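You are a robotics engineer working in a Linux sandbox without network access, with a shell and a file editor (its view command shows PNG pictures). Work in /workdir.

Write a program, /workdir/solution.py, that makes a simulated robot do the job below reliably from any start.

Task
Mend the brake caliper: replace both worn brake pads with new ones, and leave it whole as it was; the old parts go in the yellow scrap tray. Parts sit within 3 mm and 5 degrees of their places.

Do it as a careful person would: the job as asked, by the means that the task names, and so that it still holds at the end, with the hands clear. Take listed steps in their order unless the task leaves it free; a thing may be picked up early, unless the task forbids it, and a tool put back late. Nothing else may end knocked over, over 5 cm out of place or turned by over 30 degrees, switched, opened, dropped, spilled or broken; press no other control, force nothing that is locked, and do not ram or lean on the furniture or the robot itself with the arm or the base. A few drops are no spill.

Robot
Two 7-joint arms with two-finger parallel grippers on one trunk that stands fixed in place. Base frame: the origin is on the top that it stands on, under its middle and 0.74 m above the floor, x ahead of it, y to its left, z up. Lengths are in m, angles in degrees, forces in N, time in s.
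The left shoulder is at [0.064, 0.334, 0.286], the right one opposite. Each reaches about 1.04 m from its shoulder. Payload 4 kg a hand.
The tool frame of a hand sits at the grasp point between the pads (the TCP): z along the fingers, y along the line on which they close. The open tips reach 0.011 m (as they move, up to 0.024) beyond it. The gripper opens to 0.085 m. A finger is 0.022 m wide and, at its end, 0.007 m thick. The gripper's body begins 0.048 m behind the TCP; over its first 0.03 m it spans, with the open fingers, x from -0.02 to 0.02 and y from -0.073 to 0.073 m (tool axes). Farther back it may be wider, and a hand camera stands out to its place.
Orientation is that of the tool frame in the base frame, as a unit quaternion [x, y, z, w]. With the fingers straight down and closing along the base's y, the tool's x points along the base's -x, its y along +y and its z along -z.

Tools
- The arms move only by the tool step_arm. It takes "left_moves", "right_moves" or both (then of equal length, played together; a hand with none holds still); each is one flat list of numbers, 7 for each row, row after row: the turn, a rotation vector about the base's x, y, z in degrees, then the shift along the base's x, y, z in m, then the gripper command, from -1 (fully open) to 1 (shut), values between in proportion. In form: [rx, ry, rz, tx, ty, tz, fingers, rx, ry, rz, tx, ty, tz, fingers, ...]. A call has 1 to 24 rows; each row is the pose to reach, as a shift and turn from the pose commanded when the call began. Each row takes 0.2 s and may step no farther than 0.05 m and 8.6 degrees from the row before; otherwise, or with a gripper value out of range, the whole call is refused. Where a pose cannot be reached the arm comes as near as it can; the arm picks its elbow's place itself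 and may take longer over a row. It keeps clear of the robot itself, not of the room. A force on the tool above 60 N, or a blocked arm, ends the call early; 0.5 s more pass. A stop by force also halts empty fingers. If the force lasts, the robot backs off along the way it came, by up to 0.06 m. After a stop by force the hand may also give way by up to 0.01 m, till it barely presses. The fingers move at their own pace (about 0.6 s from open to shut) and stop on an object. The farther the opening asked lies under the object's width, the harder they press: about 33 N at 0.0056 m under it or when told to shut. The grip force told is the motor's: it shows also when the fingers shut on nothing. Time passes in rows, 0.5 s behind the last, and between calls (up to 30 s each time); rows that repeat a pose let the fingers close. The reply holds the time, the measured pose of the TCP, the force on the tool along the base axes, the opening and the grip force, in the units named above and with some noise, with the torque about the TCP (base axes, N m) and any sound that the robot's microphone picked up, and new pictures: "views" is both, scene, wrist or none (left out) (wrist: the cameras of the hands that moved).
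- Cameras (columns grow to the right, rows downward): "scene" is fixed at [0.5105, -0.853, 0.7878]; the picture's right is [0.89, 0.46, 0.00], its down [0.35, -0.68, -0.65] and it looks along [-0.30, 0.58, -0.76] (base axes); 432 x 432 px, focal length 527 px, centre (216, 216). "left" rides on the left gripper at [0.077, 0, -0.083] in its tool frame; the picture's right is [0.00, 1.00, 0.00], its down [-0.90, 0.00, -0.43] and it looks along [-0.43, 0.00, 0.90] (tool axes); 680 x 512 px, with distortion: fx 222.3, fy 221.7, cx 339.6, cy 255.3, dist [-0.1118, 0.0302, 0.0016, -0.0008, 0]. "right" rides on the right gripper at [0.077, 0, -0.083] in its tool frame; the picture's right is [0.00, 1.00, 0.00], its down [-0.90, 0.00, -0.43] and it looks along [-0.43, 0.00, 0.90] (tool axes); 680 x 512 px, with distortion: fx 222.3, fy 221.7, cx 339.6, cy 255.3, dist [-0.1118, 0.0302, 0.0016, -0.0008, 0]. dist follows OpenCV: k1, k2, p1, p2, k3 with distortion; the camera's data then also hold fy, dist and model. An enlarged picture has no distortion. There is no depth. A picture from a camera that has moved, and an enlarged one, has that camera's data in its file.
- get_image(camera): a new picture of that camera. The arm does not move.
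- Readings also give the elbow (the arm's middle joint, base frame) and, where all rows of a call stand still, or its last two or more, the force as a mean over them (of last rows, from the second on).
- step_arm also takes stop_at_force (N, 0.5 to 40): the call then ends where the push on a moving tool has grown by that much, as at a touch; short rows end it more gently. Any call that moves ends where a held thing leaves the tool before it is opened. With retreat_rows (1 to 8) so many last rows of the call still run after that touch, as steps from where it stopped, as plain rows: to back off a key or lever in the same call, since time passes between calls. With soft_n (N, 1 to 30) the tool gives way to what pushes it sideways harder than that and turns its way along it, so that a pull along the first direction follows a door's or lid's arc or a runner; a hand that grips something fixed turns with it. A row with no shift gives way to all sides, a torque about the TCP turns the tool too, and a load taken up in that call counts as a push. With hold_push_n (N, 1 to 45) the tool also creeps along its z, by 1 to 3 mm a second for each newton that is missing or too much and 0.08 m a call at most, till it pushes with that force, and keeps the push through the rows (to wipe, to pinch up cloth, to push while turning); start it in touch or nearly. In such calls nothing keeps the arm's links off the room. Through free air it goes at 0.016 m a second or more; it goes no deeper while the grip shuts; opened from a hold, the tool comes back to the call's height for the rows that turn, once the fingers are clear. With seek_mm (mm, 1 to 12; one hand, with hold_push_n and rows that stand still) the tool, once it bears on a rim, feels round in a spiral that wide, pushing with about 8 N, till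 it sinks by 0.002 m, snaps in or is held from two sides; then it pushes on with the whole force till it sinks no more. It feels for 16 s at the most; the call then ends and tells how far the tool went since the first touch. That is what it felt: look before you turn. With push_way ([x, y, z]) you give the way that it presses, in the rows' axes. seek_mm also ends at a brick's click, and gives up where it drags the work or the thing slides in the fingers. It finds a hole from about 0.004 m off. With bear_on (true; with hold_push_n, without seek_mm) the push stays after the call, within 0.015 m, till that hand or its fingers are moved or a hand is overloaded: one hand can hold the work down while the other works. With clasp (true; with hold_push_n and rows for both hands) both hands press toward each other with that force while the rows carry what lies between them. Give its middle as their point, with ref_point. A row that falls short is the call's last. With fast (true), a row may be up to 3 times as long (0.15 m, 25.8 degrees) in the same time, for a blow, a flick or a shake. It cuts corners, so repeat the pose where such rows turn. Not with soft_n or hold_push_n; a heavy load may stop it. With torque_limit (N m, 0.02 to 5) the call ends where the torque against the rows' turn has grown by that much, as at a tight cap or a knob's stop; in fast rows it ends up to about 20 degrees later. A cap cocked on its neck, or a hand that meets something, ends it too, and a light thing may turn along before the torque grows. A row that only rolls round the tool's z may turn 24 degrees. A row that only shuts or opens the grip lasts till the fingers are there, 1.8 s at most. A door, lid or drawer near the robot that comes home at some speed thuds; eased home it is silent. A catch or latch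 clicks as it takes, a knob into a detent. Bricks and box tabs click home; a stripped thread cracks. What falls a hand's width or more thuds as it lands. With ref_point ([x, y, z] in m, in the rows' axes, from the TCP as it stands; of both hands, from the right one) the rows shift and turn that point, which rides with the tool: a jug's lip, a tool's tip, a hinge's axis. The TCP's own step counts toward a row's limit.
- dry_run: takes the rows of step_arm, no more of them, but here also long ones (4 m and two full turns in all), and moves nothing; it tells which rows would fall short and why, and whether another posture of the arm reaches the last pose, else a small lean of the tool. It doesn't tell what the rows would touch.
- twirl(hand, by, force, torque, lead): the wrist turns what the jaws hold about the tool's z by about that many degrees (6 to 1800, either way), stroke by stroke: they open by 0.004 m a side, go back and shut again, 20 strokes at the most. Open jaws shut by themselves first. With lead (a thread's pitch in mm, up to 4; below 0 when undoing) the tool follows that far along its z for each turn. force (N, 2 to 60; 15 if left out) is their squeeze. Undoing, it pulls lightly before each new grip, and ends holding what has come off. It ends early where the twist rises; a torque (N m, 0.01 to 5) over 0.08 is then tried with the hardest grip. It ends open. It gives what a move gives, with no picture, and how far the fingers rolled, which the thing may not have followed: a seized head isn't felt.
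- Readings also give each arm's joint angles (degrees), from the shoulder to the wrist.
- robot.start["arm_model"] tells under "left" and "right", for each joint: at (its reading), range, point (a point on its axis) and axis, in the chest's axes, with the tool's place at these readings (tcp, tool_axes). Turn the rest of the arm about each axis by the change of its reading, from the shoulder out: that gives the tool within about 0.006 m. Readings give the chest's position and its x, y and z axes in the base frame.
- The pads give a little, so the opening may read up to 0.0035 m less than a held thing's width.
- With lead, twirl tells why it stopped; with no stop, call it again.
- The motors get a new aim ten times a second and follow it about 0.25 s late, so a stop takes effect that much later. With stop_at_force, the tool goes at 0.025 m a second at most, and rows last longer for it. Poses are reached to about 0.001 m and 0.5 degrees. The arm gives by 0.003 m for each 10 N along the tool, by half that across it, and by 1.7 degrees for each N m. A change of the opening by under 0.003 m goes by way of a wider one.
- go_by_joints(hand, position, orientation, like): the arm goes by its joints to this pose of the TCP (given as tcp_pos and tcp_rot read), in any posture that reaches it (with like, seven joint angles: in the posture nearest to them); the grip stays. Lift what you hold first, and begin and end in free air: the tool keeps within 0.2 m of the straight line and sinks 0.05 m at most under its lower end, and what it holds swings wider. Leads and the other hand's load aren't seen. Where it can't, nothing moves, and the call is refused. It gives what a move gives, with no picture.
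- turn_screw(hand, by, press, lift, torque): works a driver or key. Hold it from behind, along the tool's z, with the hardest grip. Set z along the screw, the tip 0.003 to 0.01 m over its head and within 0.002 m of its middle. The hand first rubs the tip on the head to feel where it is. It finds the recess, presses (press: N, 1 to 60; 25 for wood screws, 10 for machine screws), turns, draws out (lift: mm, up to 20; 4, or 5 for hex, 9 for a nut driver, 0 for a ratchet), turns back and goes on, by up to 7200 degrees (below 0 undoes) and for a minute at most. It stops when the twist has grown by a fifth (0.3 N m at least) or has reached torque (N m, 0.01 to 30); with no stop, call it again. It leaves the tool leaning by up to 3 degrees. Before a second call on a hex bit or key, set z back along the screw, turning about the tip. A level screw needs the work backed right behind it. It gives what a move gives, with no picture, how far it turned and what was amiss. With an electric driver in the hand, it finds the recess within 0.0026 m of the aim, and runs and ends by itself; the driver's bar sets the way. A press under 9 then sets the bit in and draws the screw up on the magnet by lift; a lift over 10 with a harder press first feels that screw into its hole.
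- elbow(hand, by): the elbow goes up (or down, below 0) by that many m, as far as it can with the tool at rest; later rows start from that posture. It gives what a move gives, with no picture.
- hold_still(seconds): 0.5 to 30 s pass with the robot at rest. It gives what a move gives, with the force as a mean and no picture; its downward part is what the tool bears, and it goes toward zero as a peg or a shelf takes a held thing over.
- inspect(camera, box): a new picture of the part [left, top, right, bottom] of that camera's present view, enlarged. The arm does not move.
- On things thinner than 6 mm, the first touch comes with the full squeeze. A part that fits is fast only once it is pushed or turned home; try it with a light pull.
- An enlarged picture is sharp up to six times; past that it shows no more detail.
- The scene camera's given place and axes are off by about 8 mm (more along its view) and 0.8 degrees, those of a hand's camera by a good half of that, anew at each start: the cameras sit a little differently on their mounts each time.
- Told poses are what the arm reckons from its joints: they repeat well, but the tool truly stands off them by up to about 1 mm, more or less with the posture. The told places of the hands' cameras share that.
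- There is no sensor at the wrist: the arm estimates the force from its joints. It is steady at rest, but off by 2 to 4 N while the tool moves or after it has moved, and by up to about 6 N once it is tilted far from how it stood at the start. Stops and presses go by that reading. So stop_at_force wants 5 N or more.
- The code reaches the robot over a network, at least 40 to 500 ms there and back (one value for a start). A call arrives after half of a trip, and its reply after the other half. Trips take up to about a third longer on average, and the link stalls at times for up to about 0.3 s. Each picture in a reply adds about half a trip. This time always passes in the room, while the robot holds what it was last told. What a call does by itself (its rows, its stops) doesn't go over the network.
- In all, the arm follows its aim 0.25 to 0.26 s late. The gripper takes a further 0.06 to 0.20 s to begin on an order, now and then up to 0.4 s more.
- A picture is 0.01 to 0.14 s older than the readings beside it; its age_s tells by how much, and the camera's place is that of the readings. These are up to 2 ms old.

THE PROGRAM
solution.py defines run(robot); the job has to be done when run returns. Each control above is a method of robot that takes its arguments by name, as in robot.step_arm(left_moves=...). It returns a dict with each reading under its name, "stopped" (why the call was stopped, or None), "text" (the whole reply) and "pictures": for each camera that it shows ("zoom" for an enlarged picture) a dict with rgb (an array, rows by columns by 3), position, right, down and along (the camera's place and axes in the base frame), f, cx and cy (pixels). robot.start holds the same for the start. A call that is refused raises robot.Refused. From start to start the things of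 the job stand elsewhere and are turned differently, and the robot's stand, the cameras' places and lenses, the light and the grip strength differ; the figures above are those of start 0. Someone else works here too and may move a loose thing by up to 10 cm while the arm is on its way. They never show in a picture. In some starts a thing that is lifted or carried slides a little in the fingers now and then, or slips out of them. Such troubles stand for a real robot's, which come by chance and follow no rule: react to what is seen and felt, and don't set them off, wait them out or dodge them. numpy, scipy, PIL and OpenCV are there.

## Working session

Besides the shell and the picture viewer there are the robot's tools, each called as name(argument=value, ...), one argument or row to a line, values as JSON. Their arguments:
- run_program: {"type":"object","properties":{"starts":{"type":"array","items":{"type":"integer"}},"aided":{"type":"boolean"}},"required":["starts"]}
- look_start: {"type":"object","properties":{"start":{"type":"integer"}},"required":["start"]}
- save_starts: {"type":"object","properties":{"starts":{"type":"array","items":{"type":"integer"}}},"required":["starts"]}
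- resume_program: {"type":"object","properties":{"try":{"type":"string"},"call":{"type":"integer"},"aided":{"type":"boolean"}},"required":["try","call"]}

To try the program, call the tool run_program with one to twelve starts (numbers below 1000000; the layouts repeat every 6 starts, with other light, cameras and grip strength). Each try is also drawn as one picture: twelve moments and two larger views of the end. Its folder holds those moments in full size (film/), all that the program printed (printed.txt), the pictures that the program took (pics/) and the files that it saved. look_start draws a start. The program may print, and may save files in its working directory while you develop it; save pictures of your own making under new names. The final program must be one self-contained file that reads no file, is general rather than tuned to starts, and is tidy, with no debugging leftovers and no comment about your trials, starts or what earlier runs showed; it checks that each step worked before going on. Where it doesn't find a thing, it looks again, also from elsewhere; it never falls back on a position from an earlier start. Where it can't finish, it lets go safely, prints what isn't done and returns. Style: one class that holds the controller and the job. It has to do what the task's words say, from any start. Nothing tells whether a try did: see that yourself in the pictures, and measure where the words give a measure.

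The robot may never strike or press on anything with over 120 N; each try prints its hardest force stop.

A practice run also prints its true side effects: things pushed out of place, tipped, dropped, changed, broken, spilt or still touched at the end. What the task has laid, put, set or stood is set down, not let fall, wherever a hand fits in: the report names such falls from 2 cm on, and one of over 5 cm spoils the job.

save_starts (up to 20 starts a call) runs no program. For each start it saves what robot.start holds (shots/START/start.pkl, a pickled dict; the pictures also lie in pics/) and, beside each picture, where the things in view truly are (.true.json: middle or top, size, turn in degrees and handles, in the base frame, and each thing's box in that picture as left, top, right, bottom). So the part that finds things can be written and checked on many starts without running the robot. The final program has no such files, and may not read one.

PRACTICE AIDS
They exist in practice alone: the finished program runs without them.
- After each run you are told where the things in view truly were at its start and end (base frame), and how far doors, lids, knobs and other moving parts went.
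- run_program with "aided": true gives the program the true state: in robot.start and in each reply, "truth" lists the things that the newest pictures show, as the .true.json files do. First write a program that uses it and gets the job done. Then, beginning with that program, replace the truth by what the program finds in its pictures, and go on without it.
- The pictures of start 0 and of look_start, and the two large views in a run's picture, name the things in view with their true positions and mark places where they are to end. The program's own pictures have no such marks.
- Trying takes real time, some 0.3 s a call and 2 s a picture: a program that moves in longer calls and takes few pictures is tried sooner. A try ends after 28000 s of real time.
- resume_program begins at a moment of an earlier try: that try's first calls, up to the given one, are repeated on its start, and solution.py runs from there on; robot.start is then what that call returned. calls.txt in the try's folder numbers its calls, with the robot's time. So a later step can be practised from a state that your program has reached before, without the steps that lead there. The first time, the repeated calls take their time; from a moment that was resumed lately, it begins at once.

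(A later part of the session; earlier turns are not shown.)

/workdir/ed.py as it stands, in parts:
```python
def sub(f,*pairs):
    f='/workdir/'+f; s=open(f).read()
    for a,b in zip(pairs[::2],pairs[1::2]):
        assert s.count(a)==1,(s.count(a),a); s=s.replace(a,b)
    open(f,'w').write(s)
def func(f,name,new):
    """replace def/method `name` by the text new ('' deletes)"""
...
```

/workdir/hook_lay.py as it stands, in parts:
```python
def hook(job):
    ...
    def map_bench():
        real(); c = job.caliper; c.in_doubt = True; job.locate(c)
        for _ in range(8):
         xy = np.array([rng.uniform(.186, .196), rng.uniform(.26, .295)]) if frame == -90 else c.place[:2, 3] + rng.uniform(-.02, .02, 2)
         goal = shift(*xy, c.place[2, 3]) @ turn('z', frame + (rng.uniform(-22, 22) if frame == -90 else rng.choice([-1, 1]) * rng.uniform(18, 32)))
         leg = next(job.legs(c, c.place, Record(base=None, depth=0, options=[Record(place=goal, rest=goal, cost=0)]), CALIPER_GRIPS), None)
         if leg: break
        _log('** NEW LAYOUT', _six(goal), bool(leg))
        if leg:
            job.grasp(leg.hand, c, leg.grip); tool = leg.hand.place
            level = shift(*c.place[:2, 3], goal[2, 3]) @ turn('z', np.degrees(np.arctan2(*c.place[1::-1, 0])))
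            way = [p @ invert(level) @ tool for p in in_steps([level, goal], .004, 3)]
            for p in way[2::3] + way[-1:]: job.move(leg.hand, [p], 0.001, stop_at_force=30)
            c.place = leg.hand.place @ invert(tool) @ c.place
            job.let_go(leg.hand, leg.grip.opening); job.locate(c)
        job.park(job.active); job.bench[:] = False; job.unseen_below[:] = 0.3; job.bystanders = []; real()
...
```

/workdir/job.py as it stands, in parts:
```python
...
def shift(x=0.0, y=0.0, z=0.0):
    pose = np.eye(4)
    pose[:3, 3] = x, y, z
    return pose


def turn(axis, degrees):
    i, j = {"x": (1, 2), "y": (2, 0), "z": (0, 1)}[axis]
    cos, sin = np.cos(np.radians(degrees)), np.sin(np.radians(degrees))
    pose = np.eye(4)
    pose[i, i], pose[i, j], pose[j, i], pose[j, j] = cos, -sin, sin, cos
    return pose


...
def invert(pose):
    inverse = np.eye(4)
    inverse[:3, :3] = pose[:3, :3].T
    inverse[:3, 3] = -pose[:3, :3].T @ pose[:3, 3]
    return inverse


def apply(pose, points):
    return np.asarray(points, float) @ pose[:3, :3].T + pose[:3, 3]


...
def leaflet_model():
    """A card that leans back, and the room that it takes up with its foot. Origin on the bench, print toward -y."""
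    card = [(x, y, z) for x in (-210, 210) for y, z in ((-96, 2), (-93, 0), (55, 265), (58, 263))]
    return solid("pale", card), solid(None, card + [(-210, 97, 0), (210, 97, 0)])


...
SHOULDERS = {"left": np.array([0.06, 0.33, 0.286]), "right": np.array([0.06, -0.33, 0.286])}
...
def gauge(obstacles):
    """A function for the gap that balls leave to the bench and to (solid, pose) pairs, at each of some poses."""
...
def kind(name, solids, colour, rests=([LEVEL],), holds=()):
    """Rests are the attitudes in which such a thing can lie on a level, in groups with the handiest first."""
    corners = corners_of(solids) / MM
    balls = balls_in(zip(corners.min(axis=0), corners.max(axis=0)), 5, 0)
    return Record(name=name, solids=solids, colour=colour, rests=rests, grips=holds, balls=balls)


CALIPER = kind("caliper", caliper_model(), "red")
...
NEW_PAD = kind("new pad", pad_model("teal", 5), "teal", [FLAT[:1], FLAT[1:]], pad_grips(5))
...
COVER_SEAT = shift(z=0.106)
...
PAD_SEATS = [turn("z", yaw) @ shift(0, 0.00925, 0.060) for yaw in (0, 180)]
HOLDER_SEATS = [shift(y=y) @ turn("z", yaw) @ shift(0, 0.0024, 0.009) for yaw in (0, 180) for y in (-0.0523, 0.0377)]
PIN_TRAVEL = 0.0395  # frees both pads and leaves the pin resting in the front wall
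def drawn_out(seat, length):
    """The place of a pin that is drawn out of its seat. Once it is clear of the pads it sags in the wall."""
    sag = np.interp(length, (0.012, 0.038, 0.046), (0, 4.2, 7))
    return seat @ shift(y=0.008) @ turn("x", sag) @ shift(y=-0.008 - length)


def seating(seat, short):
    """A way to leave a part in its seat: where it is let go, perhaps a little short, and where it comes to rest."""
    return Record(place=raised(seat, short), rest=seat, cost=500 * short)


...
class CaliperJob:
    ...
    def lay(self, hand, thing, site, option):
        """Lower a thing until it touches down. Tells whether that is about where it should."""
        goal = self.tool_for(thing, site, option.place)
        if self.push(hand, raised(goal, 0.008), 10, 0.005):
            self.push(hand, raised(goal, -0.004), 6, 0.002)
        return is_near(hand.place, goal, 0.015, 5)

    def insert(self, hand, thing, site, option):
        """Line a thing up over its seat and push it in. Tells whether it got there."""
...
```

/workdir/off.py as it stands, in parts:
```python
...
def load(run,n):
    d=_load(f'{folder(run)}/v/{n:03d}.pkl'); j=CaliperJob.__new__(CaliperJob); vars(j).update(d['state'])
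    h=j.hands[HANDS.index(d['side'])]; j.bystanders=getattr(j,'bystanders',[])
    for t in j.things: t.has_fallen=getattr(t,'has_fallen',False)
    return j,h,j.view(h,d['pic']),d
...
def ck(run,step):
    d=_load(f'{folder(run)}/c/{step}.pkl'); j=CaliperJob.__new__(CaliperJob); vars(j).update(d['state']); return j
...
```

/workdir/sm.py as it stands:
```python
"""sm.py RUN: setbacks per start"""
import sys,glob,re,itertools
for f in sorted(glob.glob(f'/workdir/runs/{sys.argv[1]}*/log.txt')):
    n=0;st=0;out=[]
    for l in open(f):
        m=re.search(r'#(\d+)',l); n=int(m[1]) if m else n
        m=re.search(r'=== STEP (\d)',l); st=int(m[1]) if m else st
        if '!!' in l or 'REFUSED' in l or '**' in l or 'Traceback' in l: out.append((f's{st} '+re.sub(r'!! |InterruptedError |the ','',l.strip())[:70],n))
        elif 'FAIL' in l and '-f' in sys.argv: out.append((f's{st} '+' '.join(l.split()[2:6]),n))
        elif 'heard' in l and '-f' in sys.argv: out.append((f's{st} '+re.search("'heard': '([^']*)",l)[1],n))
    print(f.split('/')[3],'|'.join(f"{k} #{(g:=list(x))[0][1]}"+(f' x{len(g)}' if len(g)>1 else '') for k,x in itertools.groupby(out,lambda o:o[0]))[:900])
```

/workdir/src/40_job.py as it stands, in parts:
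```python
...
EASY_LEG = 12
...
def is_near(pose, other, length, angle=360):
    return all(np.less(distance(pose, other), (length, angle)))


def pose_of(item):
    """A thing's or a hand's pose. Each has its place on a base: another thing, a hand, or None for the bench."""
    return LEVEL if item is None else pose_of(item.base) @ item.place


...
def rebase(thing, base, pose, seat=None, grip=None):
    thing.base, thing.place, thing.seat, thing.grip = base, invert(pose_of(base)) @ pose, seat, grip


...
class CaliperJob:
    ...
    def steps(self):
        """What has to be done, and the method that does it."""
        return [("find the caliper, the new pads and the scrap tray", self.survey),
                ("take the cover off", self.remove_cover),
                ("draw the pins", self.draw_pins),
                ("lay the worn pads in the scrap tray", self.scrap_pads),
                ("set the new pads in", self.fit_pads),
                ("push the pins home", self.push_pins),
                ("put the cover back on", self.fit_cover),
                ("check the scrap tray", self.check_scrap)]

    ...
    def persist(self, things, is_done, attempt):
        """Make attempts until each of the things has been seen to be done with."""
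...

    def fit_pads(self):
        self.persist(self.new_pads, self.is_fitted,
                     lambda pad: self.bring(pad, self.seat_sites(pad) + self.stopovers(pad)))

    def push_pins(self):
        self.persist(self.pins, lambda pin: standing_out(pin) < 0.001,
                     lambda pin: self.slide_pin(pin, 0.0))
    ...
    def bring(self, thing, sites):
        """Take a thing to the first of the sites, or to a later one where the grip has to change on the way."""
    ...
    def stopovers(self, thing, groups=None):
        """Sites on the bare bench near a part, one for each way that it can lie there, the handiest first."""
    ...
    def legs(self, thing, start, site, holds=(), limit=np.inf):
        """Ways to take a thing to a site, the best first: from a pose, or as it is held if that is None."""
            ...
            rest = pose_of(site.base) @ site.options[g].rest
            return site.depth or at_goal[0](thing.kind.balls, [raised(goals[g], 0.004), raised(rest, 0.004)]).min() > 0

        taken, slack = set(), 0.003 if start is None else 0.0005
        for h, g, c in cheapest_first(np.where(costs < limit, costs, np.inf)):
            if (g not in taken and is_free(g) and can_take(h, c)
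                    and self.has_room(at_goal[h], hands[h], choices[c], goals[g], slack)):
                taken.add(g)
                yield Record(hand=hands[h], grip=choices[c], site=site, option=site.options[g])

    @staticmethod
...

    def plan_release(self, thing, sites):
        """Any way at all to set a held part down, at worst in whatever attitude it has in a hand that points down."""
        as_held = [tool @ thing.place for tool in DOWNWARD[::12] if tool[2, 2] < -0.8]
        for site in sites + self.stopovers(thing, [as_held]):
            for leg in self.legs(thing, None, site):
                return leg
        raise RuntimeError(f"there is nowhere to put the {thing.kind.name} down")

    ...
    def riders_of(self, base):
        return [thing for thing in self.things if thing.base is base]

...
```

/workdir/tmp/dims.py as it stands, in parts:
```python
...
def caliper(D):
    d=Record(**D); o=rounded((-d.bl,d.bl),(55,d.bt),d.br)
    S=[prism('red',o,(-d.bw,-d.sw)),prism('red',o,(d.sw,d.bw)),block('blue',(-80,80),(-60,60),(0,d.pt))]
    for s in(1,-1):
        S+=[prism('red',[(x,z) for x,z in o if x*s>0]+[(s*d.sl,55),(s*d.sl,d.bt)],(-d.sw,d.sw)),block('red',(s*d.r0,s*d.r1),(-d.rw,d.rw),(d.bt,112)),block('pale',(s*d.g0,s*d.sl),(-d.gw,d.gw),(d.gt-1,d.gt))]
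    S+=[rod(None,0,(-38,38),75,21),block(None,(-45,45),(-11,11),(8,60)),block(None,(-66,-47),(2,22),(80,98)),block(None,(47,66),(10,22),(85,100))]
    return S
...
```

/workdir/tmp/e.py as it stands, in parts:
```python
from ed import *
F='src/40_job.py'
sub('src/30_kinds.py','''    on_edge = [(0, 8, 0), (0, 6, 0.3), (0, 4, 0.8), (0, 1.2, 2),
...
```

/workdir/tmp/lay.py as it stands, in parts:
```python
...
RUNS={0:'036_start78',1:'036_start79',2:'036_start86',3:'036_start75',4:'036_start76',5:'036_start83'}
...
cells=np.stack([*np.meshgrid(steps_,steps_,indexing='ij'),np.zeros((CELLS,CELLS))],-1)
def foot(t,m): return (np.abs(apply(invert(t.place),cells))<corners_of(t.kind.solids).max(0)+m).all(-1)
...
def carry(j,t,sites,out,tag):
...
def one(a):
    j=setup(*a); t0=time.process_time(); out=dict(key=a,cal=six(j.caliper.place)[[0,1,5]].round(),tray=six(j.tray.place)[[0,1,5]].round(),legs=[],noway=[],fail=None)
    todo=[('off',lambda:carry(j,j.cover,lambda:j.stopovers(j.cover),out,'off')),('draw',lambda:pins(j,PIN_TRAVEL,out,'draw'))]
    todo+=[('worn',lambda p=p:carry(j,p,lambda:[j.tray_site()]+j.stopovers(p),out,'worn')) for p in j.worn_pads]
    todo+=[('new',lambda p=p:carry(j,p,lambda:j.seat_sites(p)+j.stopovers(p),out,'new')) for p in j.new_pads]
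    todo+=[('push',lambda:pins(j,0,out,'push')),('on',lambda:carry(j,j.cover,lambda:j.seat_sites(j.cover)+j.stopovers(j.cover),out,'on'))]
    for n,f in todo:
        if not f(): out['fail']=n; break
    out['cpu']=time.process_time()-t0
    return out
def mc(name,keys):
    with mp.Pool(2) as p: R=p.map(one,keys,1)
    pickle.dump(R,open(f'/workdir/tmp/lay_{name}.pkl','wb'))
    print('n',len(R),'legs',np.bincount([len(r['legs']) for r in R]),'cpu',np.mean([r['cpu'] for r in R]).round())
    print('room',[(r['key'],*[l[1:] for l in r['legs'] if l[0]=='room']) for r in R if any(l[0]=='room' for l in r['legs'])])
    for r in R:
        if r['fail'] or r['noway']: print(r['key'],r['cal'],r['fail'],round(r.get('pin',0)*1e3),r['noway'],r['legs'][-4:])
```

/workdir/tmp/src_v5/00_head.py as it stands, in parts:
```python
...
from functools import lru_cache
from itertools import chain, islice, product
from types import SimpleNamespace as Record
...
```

View /workdir/tmp/m.png

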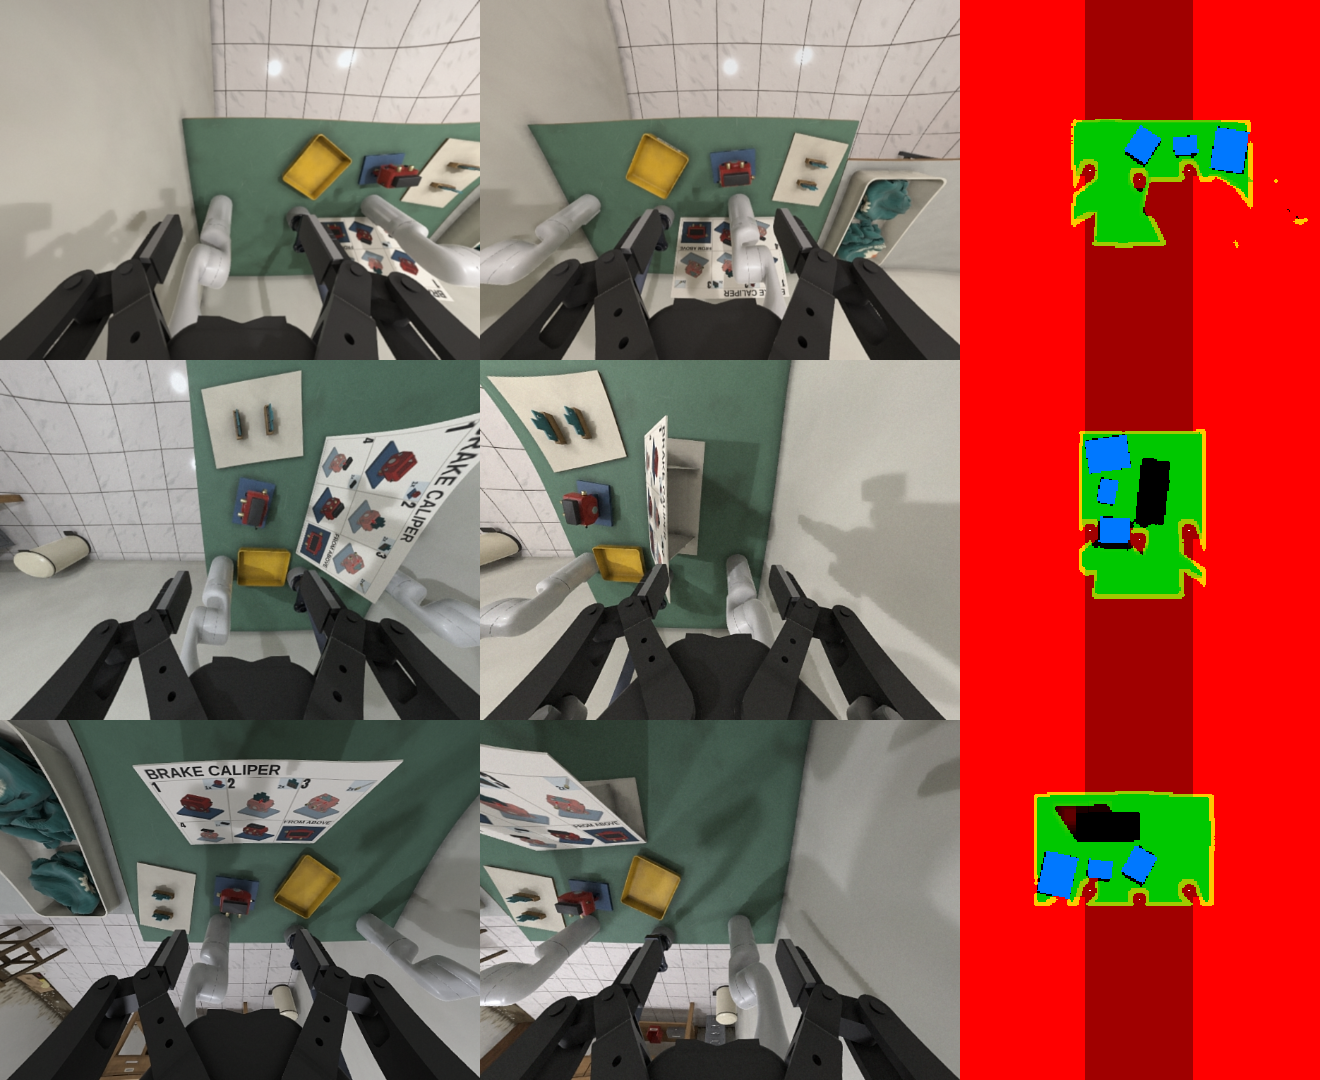

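```bash
cd /workdir && cat > tmp/lay2.py <<'E'
import sys; sys.path.insert(0,'/workdir/tmp')
import lay
from lay import *
def setup2(head,seed):
    rng=np.random.default_rng(seed*1000+head)
    j=ck(RUNS[1],1); j.setbacks=[]; j.leeway=.03; F=(j.caliper,j.board,j.tray); hull=leaflet_model()[1]
    for _ in range(400):
        P=[shift(*(np.array(p)+rng.uniform(-.025,.025,2)))@turn('z',-90+rng.uniform(-a,a)) for p,a in (((.19,.27),30),((.17,.55),15),((.2,0),35),((.47,.21),14))]
        G=gauge([(s,p) for t,p in zip(F,P) for s in t.kind.solids]+[(hull,P[3])]); ok=False
        for _ in range(200):
            S=shift(rng.uniform(-.05,.75),rng.uniform(-.5,.7))@turn('z',head)
            feet=apply(S,[(0,0,0),(.064,.334,0),(.064,-.334,0)])
            if not ((feet[:,0]>-.01)&(feet[:,0]<.7)&(feet[:,1]>-.44)&(feet[:,1]<.66)).all(): continue
            Q=[invert(S)@p for p in P]
            if any(q[0,3]<.04 or min(np.linalg.norm((q[:3,3]-s)[:2]) for s in SHOULDERS.values())>.72 for q in Q[:3]): continue
            ring=np.array([(.062*np.cos(a),.062*np.sin(a),z,0) for a in np.arange(0,6.28,.3) for z in (.005,.038,.098)]+[(0,0,.002,0)])
            if G(ring,[shift(*f) for f in feet]).min()>0: ok=True; break
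        if ok: break
    else: return None
    for t,q in zip(F,Q): t.place=q
    j.bystanders=[(hull,Q[3])]
    R=apply(S,cells); on=(R[...,0]>-.05)&(R[...,0]<.72)&(R[...,1]>-.5)&(R[...,1]<.7)
    j.unseen_below=np.where(on,0,np.where(np.abs(cells[...,1])>.38,np.inf,.3)); j.unseen_below=ndimage.maximum_filter(j.unseen_below,7)
    j.bench=on&(cells[...,0]>-.15)
    for t in F: j.bench&=~foot(t,.005)
    j.bench&=~foot(Record(kind=CALIPER,place=j.caliper.place@shift(y=.03)),.005)&~foot(Record(kind=Record(solids=[hull]),place=Q[3]),.005)
    for f in ((0,0),(.064,.334),(.064,-.334)): j.bench&=np.linalg.norm(cells[...,:2]-f,axis=-1)>.06
    return j
lay.setup=setup2
E
time python3 - <<'E'
import sys; sys.path.insert(0,'/workdir/tmp')
from lay2 import *
K=[(h,s) for h,n in ((0,20),(90,30),(180,30),(45,8),(135,8)) for s in range(n)]
print([h for h in range(0,360,45) if setup2(h,0)])
K=[k for k in K if setup2(k[0],0)]
mc('g',K)
E
```

```text
[0, 45, 90, 135, 180]
n 96 legs [ 0  0  0  0  2  0  0  0  0  0 75  4  4  5  3  3] cpu 9.0
room [((0, 0), ('l', 0.5, [-30.0, -57.0, -77.0])), ((0, 3), ('l', 0.5, [-5.0, -57.0, -82.0])), ((0, 4), ('l', 0.5, [16.0, 55.0, -82.0])), ((0, 5), ('l', 0.0, [-12.0, -41.0, -91.0])), ((0, 6), ('l', 0.5, [-2.0, -57.0, -82.0])), ((0, 7), ('l', 0.5, [-22.0, -53.0, -82.0])), ((0, 8), ('l', 0.5, [25.0, 59.0, -77.0])), ((0, 10), ('l', 0.5, [5.0, 64.0, -77.0])), ((0, 11), ('l', 0.5, [22.0, -60.0, -77.0])), ((0, 14), ('l', 0.5, [-2.0, -57.0, -82.0])), ((0, 16), ('l', 0.5, [12.0, 56.0, -82.0]))]
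(45, 1) [ 280.  404. -122.] worn 0 [] [('off', 'l', 0.0), ('draw', 'l', 40), ('draw', 'l', 40), ('worn', 'l', 0.3)]
(45, 5) [ 285.  401. -119.] None 0 ['worncarry', 'worntake-out'] [('new', 'l', 0.0), ('push', 'l', 0), ('push', 'l', 0), ('on', 'l', 1.2)]
(45, 6) [ 280.  423. -159.] worn 0 [] [('off', 'l', 0.0), ('draw', 'l', 40), ('draw', 'l', 40), ('worn', 'l', np.float64(0.4))]
real	7m12.408s
user	13m52.191s
sys	0m12.319s
```

```bash
cd /workdir && python3 - <<'E'
import sys; sys.path.insert(0,'/workdir/tmp')
from lay2 import *
R=pickle.load(open('/workdir/tmp/lay_g.pkl','rb'))
for r in R:
    if r['key'] in ((45,1),(45,5),(45,6)) or any(l[0] in('worn','new','off','on') and l[2]>1.6 for l in r['legs']) or sum(l[0] in('worn','new','off','on') for l in r['legs'])>6:
        j=setup2(*r['key']); print(r['key'],r['cal'],'tray',r['tray'],'leaf',six(j.bystanders[0][1])[[0,1,5]].round(),[(l[0],l[1],float(l[2])) for l in r['legs'] if l[0] in('worn','new','off','on')])
E
```

```text
(0, 4) [ 189.  264. -107.] tray [221. -48. -68.] leaf [468. 159. -92.] [('off', 'l', 1.0), ('worn', 'l', 0.8), ('worn', 'l', 0.3), ('new', 'l', 0.3), ('new', 'l', 2.2), ('on', 'l', 1.4)]
(0, 8) [ 170.  267. -113.] tray [201.   3. -65.] leaf [438. 192. -88.] [('off', 'l', 1.4), ('worn', 'l', 0.8), ('worn', 'l', 0.3), ('new', 'l', 0.3), ('new', 'l', 6.0), ('on', 'l', 1.4)]
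(0, 9) [183. 212. -82.] tray [ 219.  -36. -114.] leaf [480. 189. -80.] [('off', 'l', 0.4), ('worn', 'l', 0.8), ('worn', 'l', 0.3), ('new', 'l', 0.3), ('new', 'l', 0.3), ('new', 'l', 1.5), ('on', 'l', 0.4)]
(0, 12) [197. 233. -71.] tray [196. -34. -93.] leaf [472. 159. -99.] [('off', 'l', 0.4), ('worn', 'l', 0.8), ('worn', 'l', 0.3), ('new', 'l', 0.8), ('new', 'l', 0.3), ('new', 'l', 0.8), ('on', 'l', 0.4)]
(0, 13) [190. 227. -64.] tray [231. -25. -80.] leaf [474. 174. -79.] [('off', 'l', 0.4), ('worn', 'l', 0.8), ('worn', 'l', 0.3), ('new', 'l', 0.3), ('new', 'l', 2.2), ('on', 'l', 1.0)]
(0, 19) [ 204.  263. -111.] tray [201.   6. -85.] leaf [466. 171. -91.] [('off', 'l', 0.4), ('worn', 'l', 0.8), ('worn', 'l', 0.3), ('new', 'l', 0.3), ('new', 'l', 6.0), ('on', 'l', 0.4)]
(90, 5) [480. 197. 175.] tray [226. 184. 148.] leaf [ 411. -117. -179.] [('off', 'l', 0.0), ('worn', 'l', 0.4), ('worn', 'l', 0.4), ('new', 'l', 0.3), ('new', 'l', 1.0), ('new', 'l', 0.3), ('on', 'l', 0.0)]
(90, 11) [502. 159. 151.] tray [ 227.  158. -159.] leaf [ 426. -109.  178.] [('off', 'l', 0.0), ('worn', 'l', 0.0), ('worn', 'l', 0.4), ('new', 'l', 3.8), ('new', 'l', 0.0), ('on', 'l', 0.0)]
(90, 21) [464. 160. 156.] tray [190. 152. 161.] leaf [ 388. -117. -178.] [('off', 'l', 0.0), ('worn', 'l', 0.4), ('worn', 'l', 0.4), ('new', 'l', 3.8), ('new', 'l', 0.3), ('on', 'l', 0.0)]
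(45, 1) [ 280.  404. -122.] tray [  71.  217. -164.] leaf [ 428.  175. -128.] [('off', 'l', 0.0), ('worn', 'l', 0.3)]
(45, 5) [ 285.  401. -119.] tray [ 125.  206. -122.] leaf [ 455.  170. -123.] [('off', 'l', 0.4), ('worn', 'l', 0.3), ('worn', 'l', 0.4), ('new', 'l', 0.0), ('new', 'l', 0.0), ('on', 'l', 1.2)]
(45, 6) [ 280.  423. -159.] tray [  79.  243. -103.] leaf [ 458.  219. -148.] [('off', 'l', 0.0), ('worn', 'l', 0.4)]
```

```bash
cd /workdir && python3 - <<'E'
from ed import sub,func
f='src/40_job.py'
func(f,'fit_pads','''
    def fit_pads(self):
        pads, seats = min(product(permutations(self.new_pads), permutations(PAD_SEATS)), key=self.fitting_cost)
        self.persist(pads, self.is_fitted,
                     lambda pad: self.bring(pad, self.seat_sites(pad, seats[0]) + self.stopovers(pad)))
''')
func(f,'seat_sites','''
    def seat_sites(self, thing, wanted=None):
        """The free seats that a part fits, with how deep it goes into them.

        While a wanted seat is free, a pad that comes from its holder is offered no other in the caliper.
        """
        def site(base, seats, shorts, depth):
            taken = [other.place for other in self.riders_of(base) if other is not thing]
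            free = [seat for seat in seats if not any(is_near(seat, place, 0.01) for place in taken)]
            free = [seat for seat in free if seat is wanted and thing.base is self.board] or free
            return Record(base=base, options=[seating(*each) for each in product(free, shorts)], depth=depth)

        if thing is self.cover:
            return [site(self.caliper, [COVER_SEAT], [0], 0.008)]
        return [site(self.caliper, PAD_SEATS, [0, 0.006, 0.012], 0.054),
                site(self.board, HOLDER_SEATS, [0, 0.008], 0.028)]
''')
sub(f,'''option=site.options[g])
''','''option=site.options[g], cost=costs[h, g, c])
''','''    def plan_release(self''','''    def fitting_cost(self, order):
        """What it takes to fit the pads of an order in its seats. The first pad's tab may be in the second's way."""
        total, before = 0, [(pad, pad.base, pose_of(pad), pad.seat) for pad in self.new_pads]
        for pad, seat in zip(*order):
            leg = next(self.legs(pad, pose_of(pad), self.seat_sites(pad, seat)[0], NEW_PAD.grips, EASY_LEG), None)
            total += leg.cost if leg else 2 * EASY_LEG
            rebase(pad, self.caliper, pose_of(self.caliper) @ seat, seat)
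        for state in before:
            rebase(*state)
        return total

    def plan_release(self''')
sub('src/00_head.py','islice, product','islice, permutations, product')
E
python3 build.py limit=1500 hook=/workdir/hook_lay.py && cat > tmp/ord.py <<'E'
import sys; sys.path.insert(0,'/workdir/tmp')
from lay2 import *
def f(a):
    j=setup2(*a) if len(a)==2 else ck(RUNS[a[0]],4)
    j.setbacks=[]
    if len(a)==2:
        if np.linalg.norm(j.caliper.place[:2,3]-SHOULDERS['left'][:2])<.15 and a[0]==0: j.caliper.place=j.caliper.place@shift(y=.027)
        for t in (j.cover,*j.worn_pads): rebase(t,None,shift(2,2))
        for p in j.pins: p.place=drawn_out(p.seat,PIN_TRAVEL)
    out=[]; t0=time.process_time()
    for order in product(permutations(j.new_pads),permutations(PAD_SEATS)):
        before=[(p,p.base,pose_of(p),p.seat) for p in j.new_pads]; s=[]; tot=0
        for pad,seat in zip(*order):
            leg=next(j.legs(pad,pose_of(pad),j.seat_sites(pad,seat)[0],NEW_PAD.grips,EASY_LEG),None)
            s.append(f'{leg.grip.cost:.1f}'+'s'*(leg.option.cost>0) if leg else '-'); tot+=leg.cost if leg else 24
            rebase(pad,j.caliper,pose_of(j.caliper)@seat,seat)
        for b in before: rebase(*b)
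        out.append('/'.join(s)+f'={tot:.0f}')
    return a,six(j.caliper.place)[[0,1,5]].round(),*out,round(time.process_time()-t0)
with mp.Pool(2) as p:
    for r in p.map(f,[(l,) for l in range(6)]+[(0,s) for s in range(26)]+[(90,5),(90,11),(90,21)],1): print(*r)
E
time python3 tmp/ord.py
```

```text
(0,) [ 226. -302.   95.] 0.0/0.3=7 0.3/0.0=7 0.0/0.3=7 0.3/0.0=7 0
(1,) [201. 263. -98.] 0.3/0.3=9 0.3/0.3=8 0.3/0.3=8 0.3/0.3=9 0
(2,) [206. 280. -66.] 0.3/0.3=8 0.8/0.3=9 0.3/0.8=9 0.3/0.3=8 0
(3,) [320. 212. 169.] 0.0/0.0=9 0.0/0.0=9 0.0/0.0=9 0.0/0.0=9 0
(4,) [ 206. -311.   83.] 0.3/0.3=8 0.3/0.3=7 0.3/0.3=7 0.3/0.3=8 0
(5,) [202. 251. -98.] 0.3/1.5=10 0.8/0.3=13 0.3/0.8=13 1.5/0.3=10 0
(0, 0) [ 201.  272. -118.] 0.3/0.3=8 0.3/0.3=8 0.3/0.3=8 0.3/0.3=8 0
(0, 1) [216. 269. -67.] 0.3/0.0=9 0.3/0.3=8 0.3/0.3=8 0.0/0.3=9 0
(0, 2) [ 190.  244. -115.] 0.3/1.5=14 0.8/0.3=12 0.3/0.8=12 1.5/0.3=14 0
(0, 3) [235. 336. -95.] 0.3/0.0=7 0.0/0.3=7 0.3/0.0=7 0.0/0.3=7 0
(0, 4) [ 214.  256. -107.] 0.3/2.2s=15 0.8/0.3=11 0.3/0.8=11 2.2s/0.3=15 0
(0, 5) [ 225.  343. -107.] 0.3/0.3=8 0.3/0.3=8 0.3/0.3=8 0.3/0.3=8 0
(0, 6) [215. 366. -92.] 0.3/0.3=7 0.3/0.3=7 0.3/0.3=7 0.3/0.3=7 0
(0, 7) [ 218.  298. -112.] 0.3/0.3=7 0.3/0.3=7 0.3/0.3=7 0.3/0.3=7 0
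(0, 8) [ 195.  256. -113.] 0.3/6.0=16 0.8/0.3=10 0.3/0.8=10 6.0/0.3=16 0
(0, 9) [183. 212. -82.] 0.3/-=28 1.8/0.3=14 0.3/1.5=14 -/0.3=28 0
(0, 10) [227. 300. -94.] 0.3/0.0=7 0.0/0.3=8 0.3/0.0=8 0.0/0.3=7 0
(0, 11) [208. 389. -70.] 0.3/0.3=7 0.3/0.3=7 0.3/0.3=7 0.3/0.3=7 0
(0, 12) [197. 233. -71.] 0.8/-=29 0.8/0.3=13 0.3/0.8=13 3.8s/0.8=16 0
(0, 13) [190. 227. -64.] 0.3/2.2s=15 0.8/0.3=12 0.3/0.8=12 2.2s/0.3=15 0
(0, 14) [229. 345. -92.] 0.3/0.0=7 0.0/0.3=7 0.3/0.0=7 0.0/0.3=7 0
(0, 15) [213. 258. -86.] 0.3/0.0=7 1.5s/0.3=13 0.3/1.5s=13 0.0/0.3=7 0
(0, 16) [ 221.  261. -102.] 0.3/0.0=7 0.8/0.3=10 0.3/0.8=10 0.0/0.3=7 0
(0, 17) [ 215.  353. -102.] 0.3/0.3=8 0.3/0.3=8 0.3/0.3=8 0.3/0.3=8 0
(0, 18) [ 227.  274. -111.] 0.3/0.0=7 0.0/0.3=8 0.3/0.0=8 0.0/0.3=7 0
(0, 19) [ 204.  263. -111.] 0.3/6.0=15 0.8/0.3=14 0.3/0.8=14 6.0/0.3=15 0
(0, 20) [ 206.  277. -119.] 0.3/0.3=8 0.3/0.3=7 0.3/0.3=7 0.3/0.3=8 0
(0, 21) [ 211.  321. -112.] 0.3/0.3=8 0.3/0.3=8 0.3/0.3=8 0.3/0.3=8 0
(0, 22) [ 198.  226. -104.] 0.3/0.0=8 0.8/0.3=10 0.3/0.8=10 0.0/0.3=8 0
(0, 23) [219. 384. -62.] 0.3/0.0=7 0.0/0.3=7 0.3/0.0=7 0.0/0.3=7 0
(0, 24) [ 201.  261. -109.] 0.3/6.0=15 0.8/0.3=12 0.3/0.8=12 6.0/0.3=15 0
(0, 25) [ 196.  250. -105.] 0.3/1.5=10 0.8/0.3=12 0.3/0.8=12 1.5/0.3=10 0
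(90, 5) [480. 197. 175.] 0.3/-=31 0.3/-=31 -/0.3=31 -/0.3=31 3
(90, 11) [502. 159. 151.] -/0.0=30 -/0.0=30 0.0/-=30 0.0/-=30 3
(90, 21) [464. 160. 156.] -/0.3=31 -/0.3=31 0.3/-=31 0.3/-=31 2
real	0m10.137s
user	0m16.977s
sys	0m0.504s
```

```bash
cd /workdir && python3 - <<'E'
from ed import sub,func
sub('src/40_job.py','''"""What it takes to fit the pads of an order in its seats. The first pad's tab may be in the second's way."""''','''"""What it takes to set pads into seats one after the other, for an order of both."""''')
sub('hook_lay.py','''         goal = shift(*xy''','''         if n >= 2500 and frame == -90: xy = rng.uniform((.19, .222), (.204, .258))
         goal = shift(*xy''','''(rng.uniform(-22, 22) if frame == -90 else''','''(rng.uniform(-22, 22) if frame == -90 and n < 2500 else''')
sub('tmp/lay.py','''    todo+=[('new',lambda p=p:carry(j,p,lambda:j.seat_sites(p)+j.stopovers(p),out,'new')) for p in j.new_pads]
''','''    def new():
        pads,seats=min(product(permutations(j.new_pads),permutations(PAD_SEATS)),key=j.fitting_cost)
        return all(carry(j,p,lambda:j.seat_sites(p,seats[0])+j.stopovers(p),out,'new') for p in pads)
    todo+=[('new',new)]
''')
E
python3 build.py limit=1500 hook=/workdir/hook_lay.py && python3 -c "
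import devjob; compile(open('/workdir/hook_lay.py').read(),'h','exec')"
```

```text
(no output)
```

run_program(
  starts=[2503,2504,2507,2509,2513,2502],
  aided=true,
)

```text
start 2503: the program ran to its end; ended at 540 s after 309 calls; force stops 0; side effects: none; picture: runs/040_start2503/film.png
truly, at the start (base frame, m): brake caliper middle [0.201, 0.264, 0.056], turned -98.0 degrees; new brake pad middle [0.114, 0.557, 0.039], turned -103.0 degrees; new brake pad middle [0.201, 0.537, 0.039], turned -103.0 degrees; pad pin middle [0.193, 0.286, 0.098], turned -98.0 degrees; pad pin middle [0.187, 0.245, 0.098], turned -98.0 degrees; dust cover middle [0.201, 0.264, 0.116], turned -98.0 degrees; yellow scrap tray top [0.232, 0.002, 0.004], turned -119.0 degrees; brake caliper leaflet middle [0.483, 0.207, 0.133], turned -89.0 degrees; yellow scrap tray middle [0.232, 0.002, 0.02], turned -119.0 degrees; brake pad board middle [0.165, 0.545, 0.016], turned -103.0 degrees
truly, at the end (base frame, m): brake caliper middle [0.195, 0.226, 0.056], turned -62.0 degrees; new brake pad middle [0.189, 0.223, 0.09], turned 118.0 degrees; new brake pad middle [0.201, 0.229, 0.09], turned -62.0 degrees; pad pin middle [0.175, 0.239, 0.098], turned -62.0 degrees; pad pin middle [0.195, 0.203, 0.098], turned 118.0 degrees; dust cover middle [0.195, 0.226, 0.116], turned -62.0 degrees; worn brake pad middle [0.198, 0.024, 0.007], turned 120.0 degrees; worn brake pad middle [0.27, -0.016, 0.007], turned -59.0 degrees; yellow scrap tray top [0.232, 0.002, 0.004], turned -119.0 degrees; brake caliper leaflet middle [0.483, 0.207, 0.133], turned -89.0 degrees

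start 2504: the program ran to its end; ended at 605 s after 298 calls; force stops 0; side effects: none; picture: runs/040_start2504/film.png
truly, at the start (base frame, m): brake caliper middle [0.207, 0.28, 0.056], turned -66.0 degrees; new brake pad middle [0.12, 0.556, 0.039], turned -90.0 degrees; new brake pad middle [0.21, 0.555, 0.039], turned -90.0 degrees; pad pin middle [0.188, 0.295, 0.098], turned -66.0 degrees; pad pin middle [0.205, 0.257, 0.098], turned -66.0 degrees; dust cover middle [0.207, 0.28, 0.116], turned -66.0 degrees; yellow scrap tray top [0.185, 0.01, 0.004], turned -110.0 degrees; brake caliper leaflet middle [0.472, 0.195, 0.133], turned -103.0 degrees; yellow scrap tray middle [0.185, 0.01, 0.02], turned -110.0 degrees; brake pad board middle [0.173, 0.556, 0.016], turned -90.0 degrees
truly, at the end (base frame, m): brake caliper middle [0.2, 0.23, 0.056], turned -122.0 degrees; new brake pad middle [0.206, 0.227, 0.09], turned -122.0 degrees; new brake pad middle [0.195, 0.234, 0.09], turned 58.0 degrees; pad pin middle [0.202, 0.254, 0.098], turned -122.0 degrees; pad pin middle [0.18, 0.218, 0.098], turned -122.0 degrees; dust cover middle [0.2, 0.23, 0.116], turned -122.0 degrees; worn brake pad middle [0.148, 0.022, 0.007], turned 99.0 degrees; worn brake pad middle [0.225, -0.003, 0.007], turned -49.0 degrees; yellow scrap tray top [0.185, 0.01, 0.004], turned -110.0 degrees; brake caliper leaflet middle [0.472, 0.195, 0.133], turned -103.0 degrees

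start 2507: the program ran to its end; ended at 464 s after 277 calls; force stops 0; side effects: none; picture: runs/040_start2507/film.png
truly, at the start (base frame, m): brake caliper middle [0.204, 0.25, 0.056], turned -98.0 degrees; new brake pad middle [0.111, 0.536, 0.039], turned -86.0 degrees; new brake pad middle [0.201, 0.542, 0.039], turned -86.0 degrees; pad pin middle [0.196, 0.273, 0.098], turned -98.0 degrees; pad pin middle [0.19, 0.231, 0.098], turned -98.0 degrees; dust cover middle [0.204, 0.25, 0.116], turned -98.0 degrees; yellow scrap tray top [0.195, -0.015, 0.004], turned -88.0 degrees; brake caliper leaflet middle [0.462, 0.219, 0.133], turned -87.0 degrees; yellow scrap tray middle [0.195, -0.015, 0.02], turned -88.0 degrees; brake pad board middle [0.164, 0.539, 0.016], turned -86.0 degrees
truly, at the end (base frame, m): brake caliper middle [0.194, 0.228, 0.056], turned -119.0 degrees; new brake pad middle [0.2, 0.225, 0.09], turned -119.0 degrees; new brake pad middle [0.189, 0.232, 0.09], turned 61.0 degrees; pad pin middle [0.195, 0.252, 0.098], turned -119.0 degrees; pad pin middle [0.174, 0.216, 0.098], turned 60.0 degrees; dust cover middle [0.194, 0.228, 0.116], turned -119.0 degrees; worn brake pad middle [0.157, -0.015, 0.007], turned 122.0 degrees; worn brake pad middle [0.236, -0.014, 0.007], turned -58.0 degrees; yellow scrap tray top [0.195, -0.015, 0.004], turned -88.0 degrees; brake caliper leaflet middle [0.462, 0.219, 0.133], turned -87.0 degrees

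start 2509: the program ran to its end; ended at 566 s after 340 calls; force stops 0; side effects: none; picture: runs/040_start2509/film.png
truly, at the start (base frame, m): brake caliper middle [0.201, 0.264, 0.056], turned -98.0 degrees; new brake pad middle [0.114, 0.557, 0.039], turned -103.0 degrees; new brake pad middle [0.201, 0.537, 0.039], turned -103.0 degrees; pad pin middle [0.193, 0.286, 0.098], turned -98.0 degrees; pad pin middle [0.187, 0.245, 0.098], turned -98.0 degrees; dust cover middle [0.201, 0.264, 0.116], turned -98.0 degrees; yellow scrap tray top [0.232, 0.002, 0.004], turned -119.0 degrees; brake caliper leaflet middle [0.483, 0.207, 0.133], turned -89.0 degrees; yellow scrap tray middle [0.232, 0.002, 0.02], turned -119.0 degrees; brake pad board middle [0.165, 0.545, 0.016], turned -103.0 degrees
truly, at the end (base frame, m): brake caliper middle [0.197, 0.254, 0.056], turned -116.0 degrees; new brake pad middle [0.191, 0.257, 0.09], turned 64.0 degrees; new brake pad middle [0.203, 0.251, 0.09], turned -116.0 degrees; pad pin middle [0.197, 0.278, 0.098], turned -116.0 degrees; pad pin middle [0.178, 0.24, 0.098], turned -117.0 degrees; dust cover middle [0.197, 0.254, 0.116], turned -116.0 degrees; worn brake pad middle [0.198, 0.023, 0.007], turned 120.0 degrees; worn brake pad middle [0.265, -0.019, 0.007], turned 120.0 degrees; yellow scrap tray top [0.232, 0.002, 0.004], turned -119.0 degrees; brake caliper leaflet middle [0.483, 0.207, 0.133], turned -89.0 degrees

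start 2513: the program ran to its end; ended at 522 s after 256 calls; force stops 0; side effects: none; picture: runs/040_start2513/film.png
truly, at the start (base frame, m): brake caliper middle [0.204, 0.25, 0.056], turned -98.0 degrees; new brake pad middle [0.111, 0.536, 0.039], turned -86.0 degrees; new brake pad middle [0.201, 0.542, 0.039], turned -86.0 degrees; pad pin middle [0.196, 0.273, 0.098], turned -98.0 degrees; pad pin middle [0.19, 0.231, 0.098], turned -98.0 degrees; dust cover middle [0.204, 0.25, 0.116], turned -98.0 degrees; yellow scrap tray top [0.195, -0.015, 0.004], turned -88.0 degrees; brake caliper leaflet middle [0.462, 0.219, 0.133], turned -87.0 degrees; yellow scrap tray middle [0.195, -0.015, 0.02], turned -88.0 degrees
truly, at the end (base frame, m): brake caliper middle [0.205, 0.248, 0.056], turned -67.0 degrees; new brake pad middle [0.211, 0.251, 0.09], turned -67.0 degrees; new brake pad middle [0.199, 0.245, 0.09], turned 113.0 degrees; pad pin middle [0.187, 0.262, 0.098], turned -67.0 degrees; pad pin middle [0.203, 0.224, 0.098], turned -67.0 degrees; dust cover middle [0.205, 0.248, 0.116], turned -67.0 degrees; worn brake pad middle [0.158, -0.015, 0.007], turned 122.0 degrees; worn brake pad middle [0.236, -0.014, 0.007], turned -58.0 degrees; yellow scrap tray top [0.195, -0.015, 0.004], turned -88.0 degrees; brake caliper leaflet middle [0.462, 0.219, 0.133], turned -87.0 degrees

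start 2502: the program ran to its end; ended at 474 s after 254 calls; force stops 0; side effects: none; picture: runs/040_start2502/film.png
truly, at the start (base frame, m): brake caliper middle [0.228, -0.302, 0.056], turned 95.0 degrees; new brake pad middle [0.249, -0.606, 0.039], turned 80.0 degrees; new brake pad middle [0.16, -0.592, 0.039], turned 80.0 degrees; pad pin middle [0.241, -0.322, 0.098], turned 95.0 degrees; pad pin middle [0.237, -0.28, 0.098], turned 95.0 degrees; dust cover middle [0.228, -0.302, 0.116], turned 95.0 degrees; yellow scrap tray top [0.233, -0.022, 0.004], turned 57.0 degrees; brake pad board middle [0.197, -0.598, 0.016], turned 80.0 degrees; yellow scrap tray middle [0.233, -0.022, 0.02], turned 57.0 degrees
truly, at the end (base frame, m): brake caliper middle [0.239, -0.3, 0.056], turned 108.0 degrees; new brake pad middle [0.245, -0.298, 0.09], turned -72.0 degrees; new brake pad middle [0.233, -0.302, 0.09], turned 108.0 degrees; pad pin middle [0.256, -0.317, 0.098], turned 108.0 degrees; pad pin middle [0.243, -0.277, 0.098], turned 107.0 degrees; dust cover middle [0.239, -0.3, 0.116], turned 107.0 degrees; worn brake pad middle [0.265, -0.043, 0.007], turned 56.0 degrees; worn brake pad middle [0.202, -0.002, 0.007], turned 56.0 degrees; yellow scrap tray top [0.233, -0.022, 0.004], turned 57.0 degrees
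```

```bash
cd /workdir; python3 sm.py 040 | cut -c1-400; for r in runs/040_*; do grep "held to caliper" $r/log.txt | cut -c1-130 | tr -s ' ' | grep -v "106"; done
```

```text
040_start2502 s0 ** NEW LAYOUT [ 237.  -297.5   -0.4    0.     0.   109.1] True #33
040_start2503 s0 ** NEW LAYOUT [198.8 227.5  -0.4   0.    0.  -60.8] True #32|s4 new pad keeps slipping out of fingers #178
040_start2504 s0 ** NEW LAYOUT [ 200.7  230.     0.9   -0.    -0.  -121.9] True #32
040_start2507 s0 ** NEW LAYOUT [ 190.3  224.5    1.2   -0.    -0.  -121.9] True #32
040_start2509 s0 ** NEW LAYOUT [ 197.2  253.7    0.2   -0.    -0.  -117.4] True #32
040_start2513 s0 ** NEW LAYOUT [203.8 249.4  -0.1   0.    0.  -64.6] True #32
 -> right w=22 cost=0.3 held to caliper [-0. -9. 60.] up [ 0. 0. 100.] z [-15. -5. -99.] cpu 0
 -> right w=22 cost=0.0 held to caliper [ 0. 9. 60.] up [ 0. 0. 100.] z [-15. -4. -99.] cpu 0
 -> left w=22 cost=0.3 held to caliper [-0. -9. 60.] up [ 0. 0. 100.] z [-23. -13. -97.] cpu 0
 -> left w=22 cost=0.3 held to caliper [ 0. 9. 60.] up [ 0. 0. 100.] z [-22. -13. -97.] cpu 0
 -> left w=22 cost=2.2 held to caliper [ 0. 9. 66.] up [ 0. 0. 100.] z [-72. -37. -59.] cpu 0
 -> left w=22 cost=0.0 held to caliper [-0. -9. 60.] up [ 0. 0. 100.] z [-12. 7. -99.] cpu 0
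 -> left w=22 cost=0.3 held to caliper [ 0. 9. 60.] up [ 0. 0. 100.] z [-21. 14. -97.] cpu 0
 -> left w=22 cost=0.3 held to caliper [ 0. 9. 60.] up [ 0. 0. 100.] z [-20. 12. -97.] cpu 0
 -> left w=22 cost=1.5 held to caliper [-0. -9. 60.] up [ 0. 0. 100.] z [-12. 6. -99.] cpu 0
 -> left w=22 cost=0.3 held to caliper [-0. -9. 60.] up [ 0. 0. 100.] z [-21. 11. -97.] cpu 0
 -> left w=22 cost=0.3 held to caliper [ 0. 9. 60.] up [ 0. 0. 100.] z [-21. 11. -97.] cpu 0
 -> left w=22 cost=1.8 held to caliper [-0. -9. 66.] up [ 0. 0. 100.] z [-16. -7. -99.] cpu 0
 -> left w=22 cost=0.3 held to caliper [ 0. 9. 60.] up [ 0. 0. 100.] z [-22. -9. -97.] cpu 0
```

```bash
cd /workdir && awk 'length>120 {print FILENAME": "FNR}' src/*.py; wc -l src/*.py; cat src/00_head.py; cat build.py
```

```text
   86 src/00_head.py
  153 src/10_models.py
   97 src/15_arms.py
  415 src/20_vision.py
  113 src/30_kinds.py
  919 src/40_job.py
 1783 total
"""Replace both brake pads of the caliper.

The cover is set aside, both pins are drawn back until they rest in the front wall alone, the worn
pads are laid in the scrap tray, the new ones are set in with their linings facing each other, and
pins and cover are pushed home. Every thing is found by fitting a solid model of it to the hand
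cameras' pictures, and every move is planned against a model of the arms and the bench.

Lengths are in metres and angles in degrees unless a name or a note says otherwise. A pose is a
4 x 4 matrix in the base frame.
"""
from contextlib import contextmanager
from functools import lru_cache
from itertools import chain, islice, permutations, product
from types import SimpleNamespace as Record

import cv2
import numpy as np
from scipy import ndimage
from scipy.optimize import least_squares
from scipy.spatial import ConvexHull
from scipy.spatial.transform import Rotation

MM = 0.001
HANDS = ("left", "right")
UP = np.array([0.0, 0.0, 1.0])


# ---------------------------------------------------------------------------------------- poses

def shift(x=0.0, y=0.0, z=0.0):
    pose = np.eye(4)
    pose[:3, 3] = x, y, z
    return pose


def turn(axis, degrees):
    i, j = {"x": (1, 2), "y": (2, 0), "z": (0, 1)}[axis]
    cos, sin = np.cos(np.radians(degrees)), np.sin(np.radians(degrees))
    pose = np.eye(4)
    pose[i, i], pose[i, j], pose[j, i], pose[j, j] = cos, -sin, sin, cos
    return pose


def twist(values):
    """The pose for a shift and a rotation vector, six numbers in all."""
    pose = shift(*values[:3])
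    pose[:3, :3] = cv2.Rodrigues(np.radians(values[3:6]))[0]
    return pose


def invert(pose):
    inverse = np.eye(4)
    inverse[:3, :3] = pose[:3, :3].T
    inverse[:3, 3] = -pose[:3, :3].T @ pose[:3, 3]
    return inverse


def apply(pose, points):
    return np.asarray(points, float) @ pose[:3, :3].T + pose[:3, 3]


def difference(start, end):
    """Shift and rotation vector, both in base axes, that lead from one pose to another."""
    rotation = Rotation.from_matrix(end[:3, :3] @ start[:3, :3].T)
    return end[:3, 3] - start[:3, 3], rotation.as_rotvec(degrees=True)


def distance(start, end):
    """How far two poses are apart: a length and an angle."""
    return tuple(float(np.linalg.norm(part)) for part in difference(start, end))


def displaced(pose, offset, rotation=(0.0, 0.0, 0.0)):
    """The pose, shifted and turned about its own origin in base axes."""
    result = twist([0, 0, 0, *rotation]) @ pose
    result[:3, 3] = pose[:3, 3] + offset
    return result


def raised(pose, height):
    return shift(z=height) @ pose


def between(start, end, share):
    offset, rotation = difference(start, end)
    return displaced(start, share * offset, share * rotation)
"""build.py [final] [key=value ...]: job.py from src/; solution.py = job.py (+ dev harness unless final)"""
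import glob,sys,ast
text='\n\n\n'.join(open(f).read().strip('\n') for f in sorted(glob.glob('/workdir/src/*.py')))+'\n'
def val(v):
    try: return ast.literal_eval(v)
    except Exception: return v
cfg={a.split('=')[0]:val(a.split('=',1)[1]) for a in sys.argv[1:] if '=' in a}
dev=text+'\n\n'+open('/workdir/devtail.py').read().replace('__CFG__',repr(cfg))
open('/workdir/job.py','w').write(text); open('/workdir/devjob.py','w').write(dev)
open('/workdir/solution.py','w').write(text if 'final' in sys.argv else dev)
```

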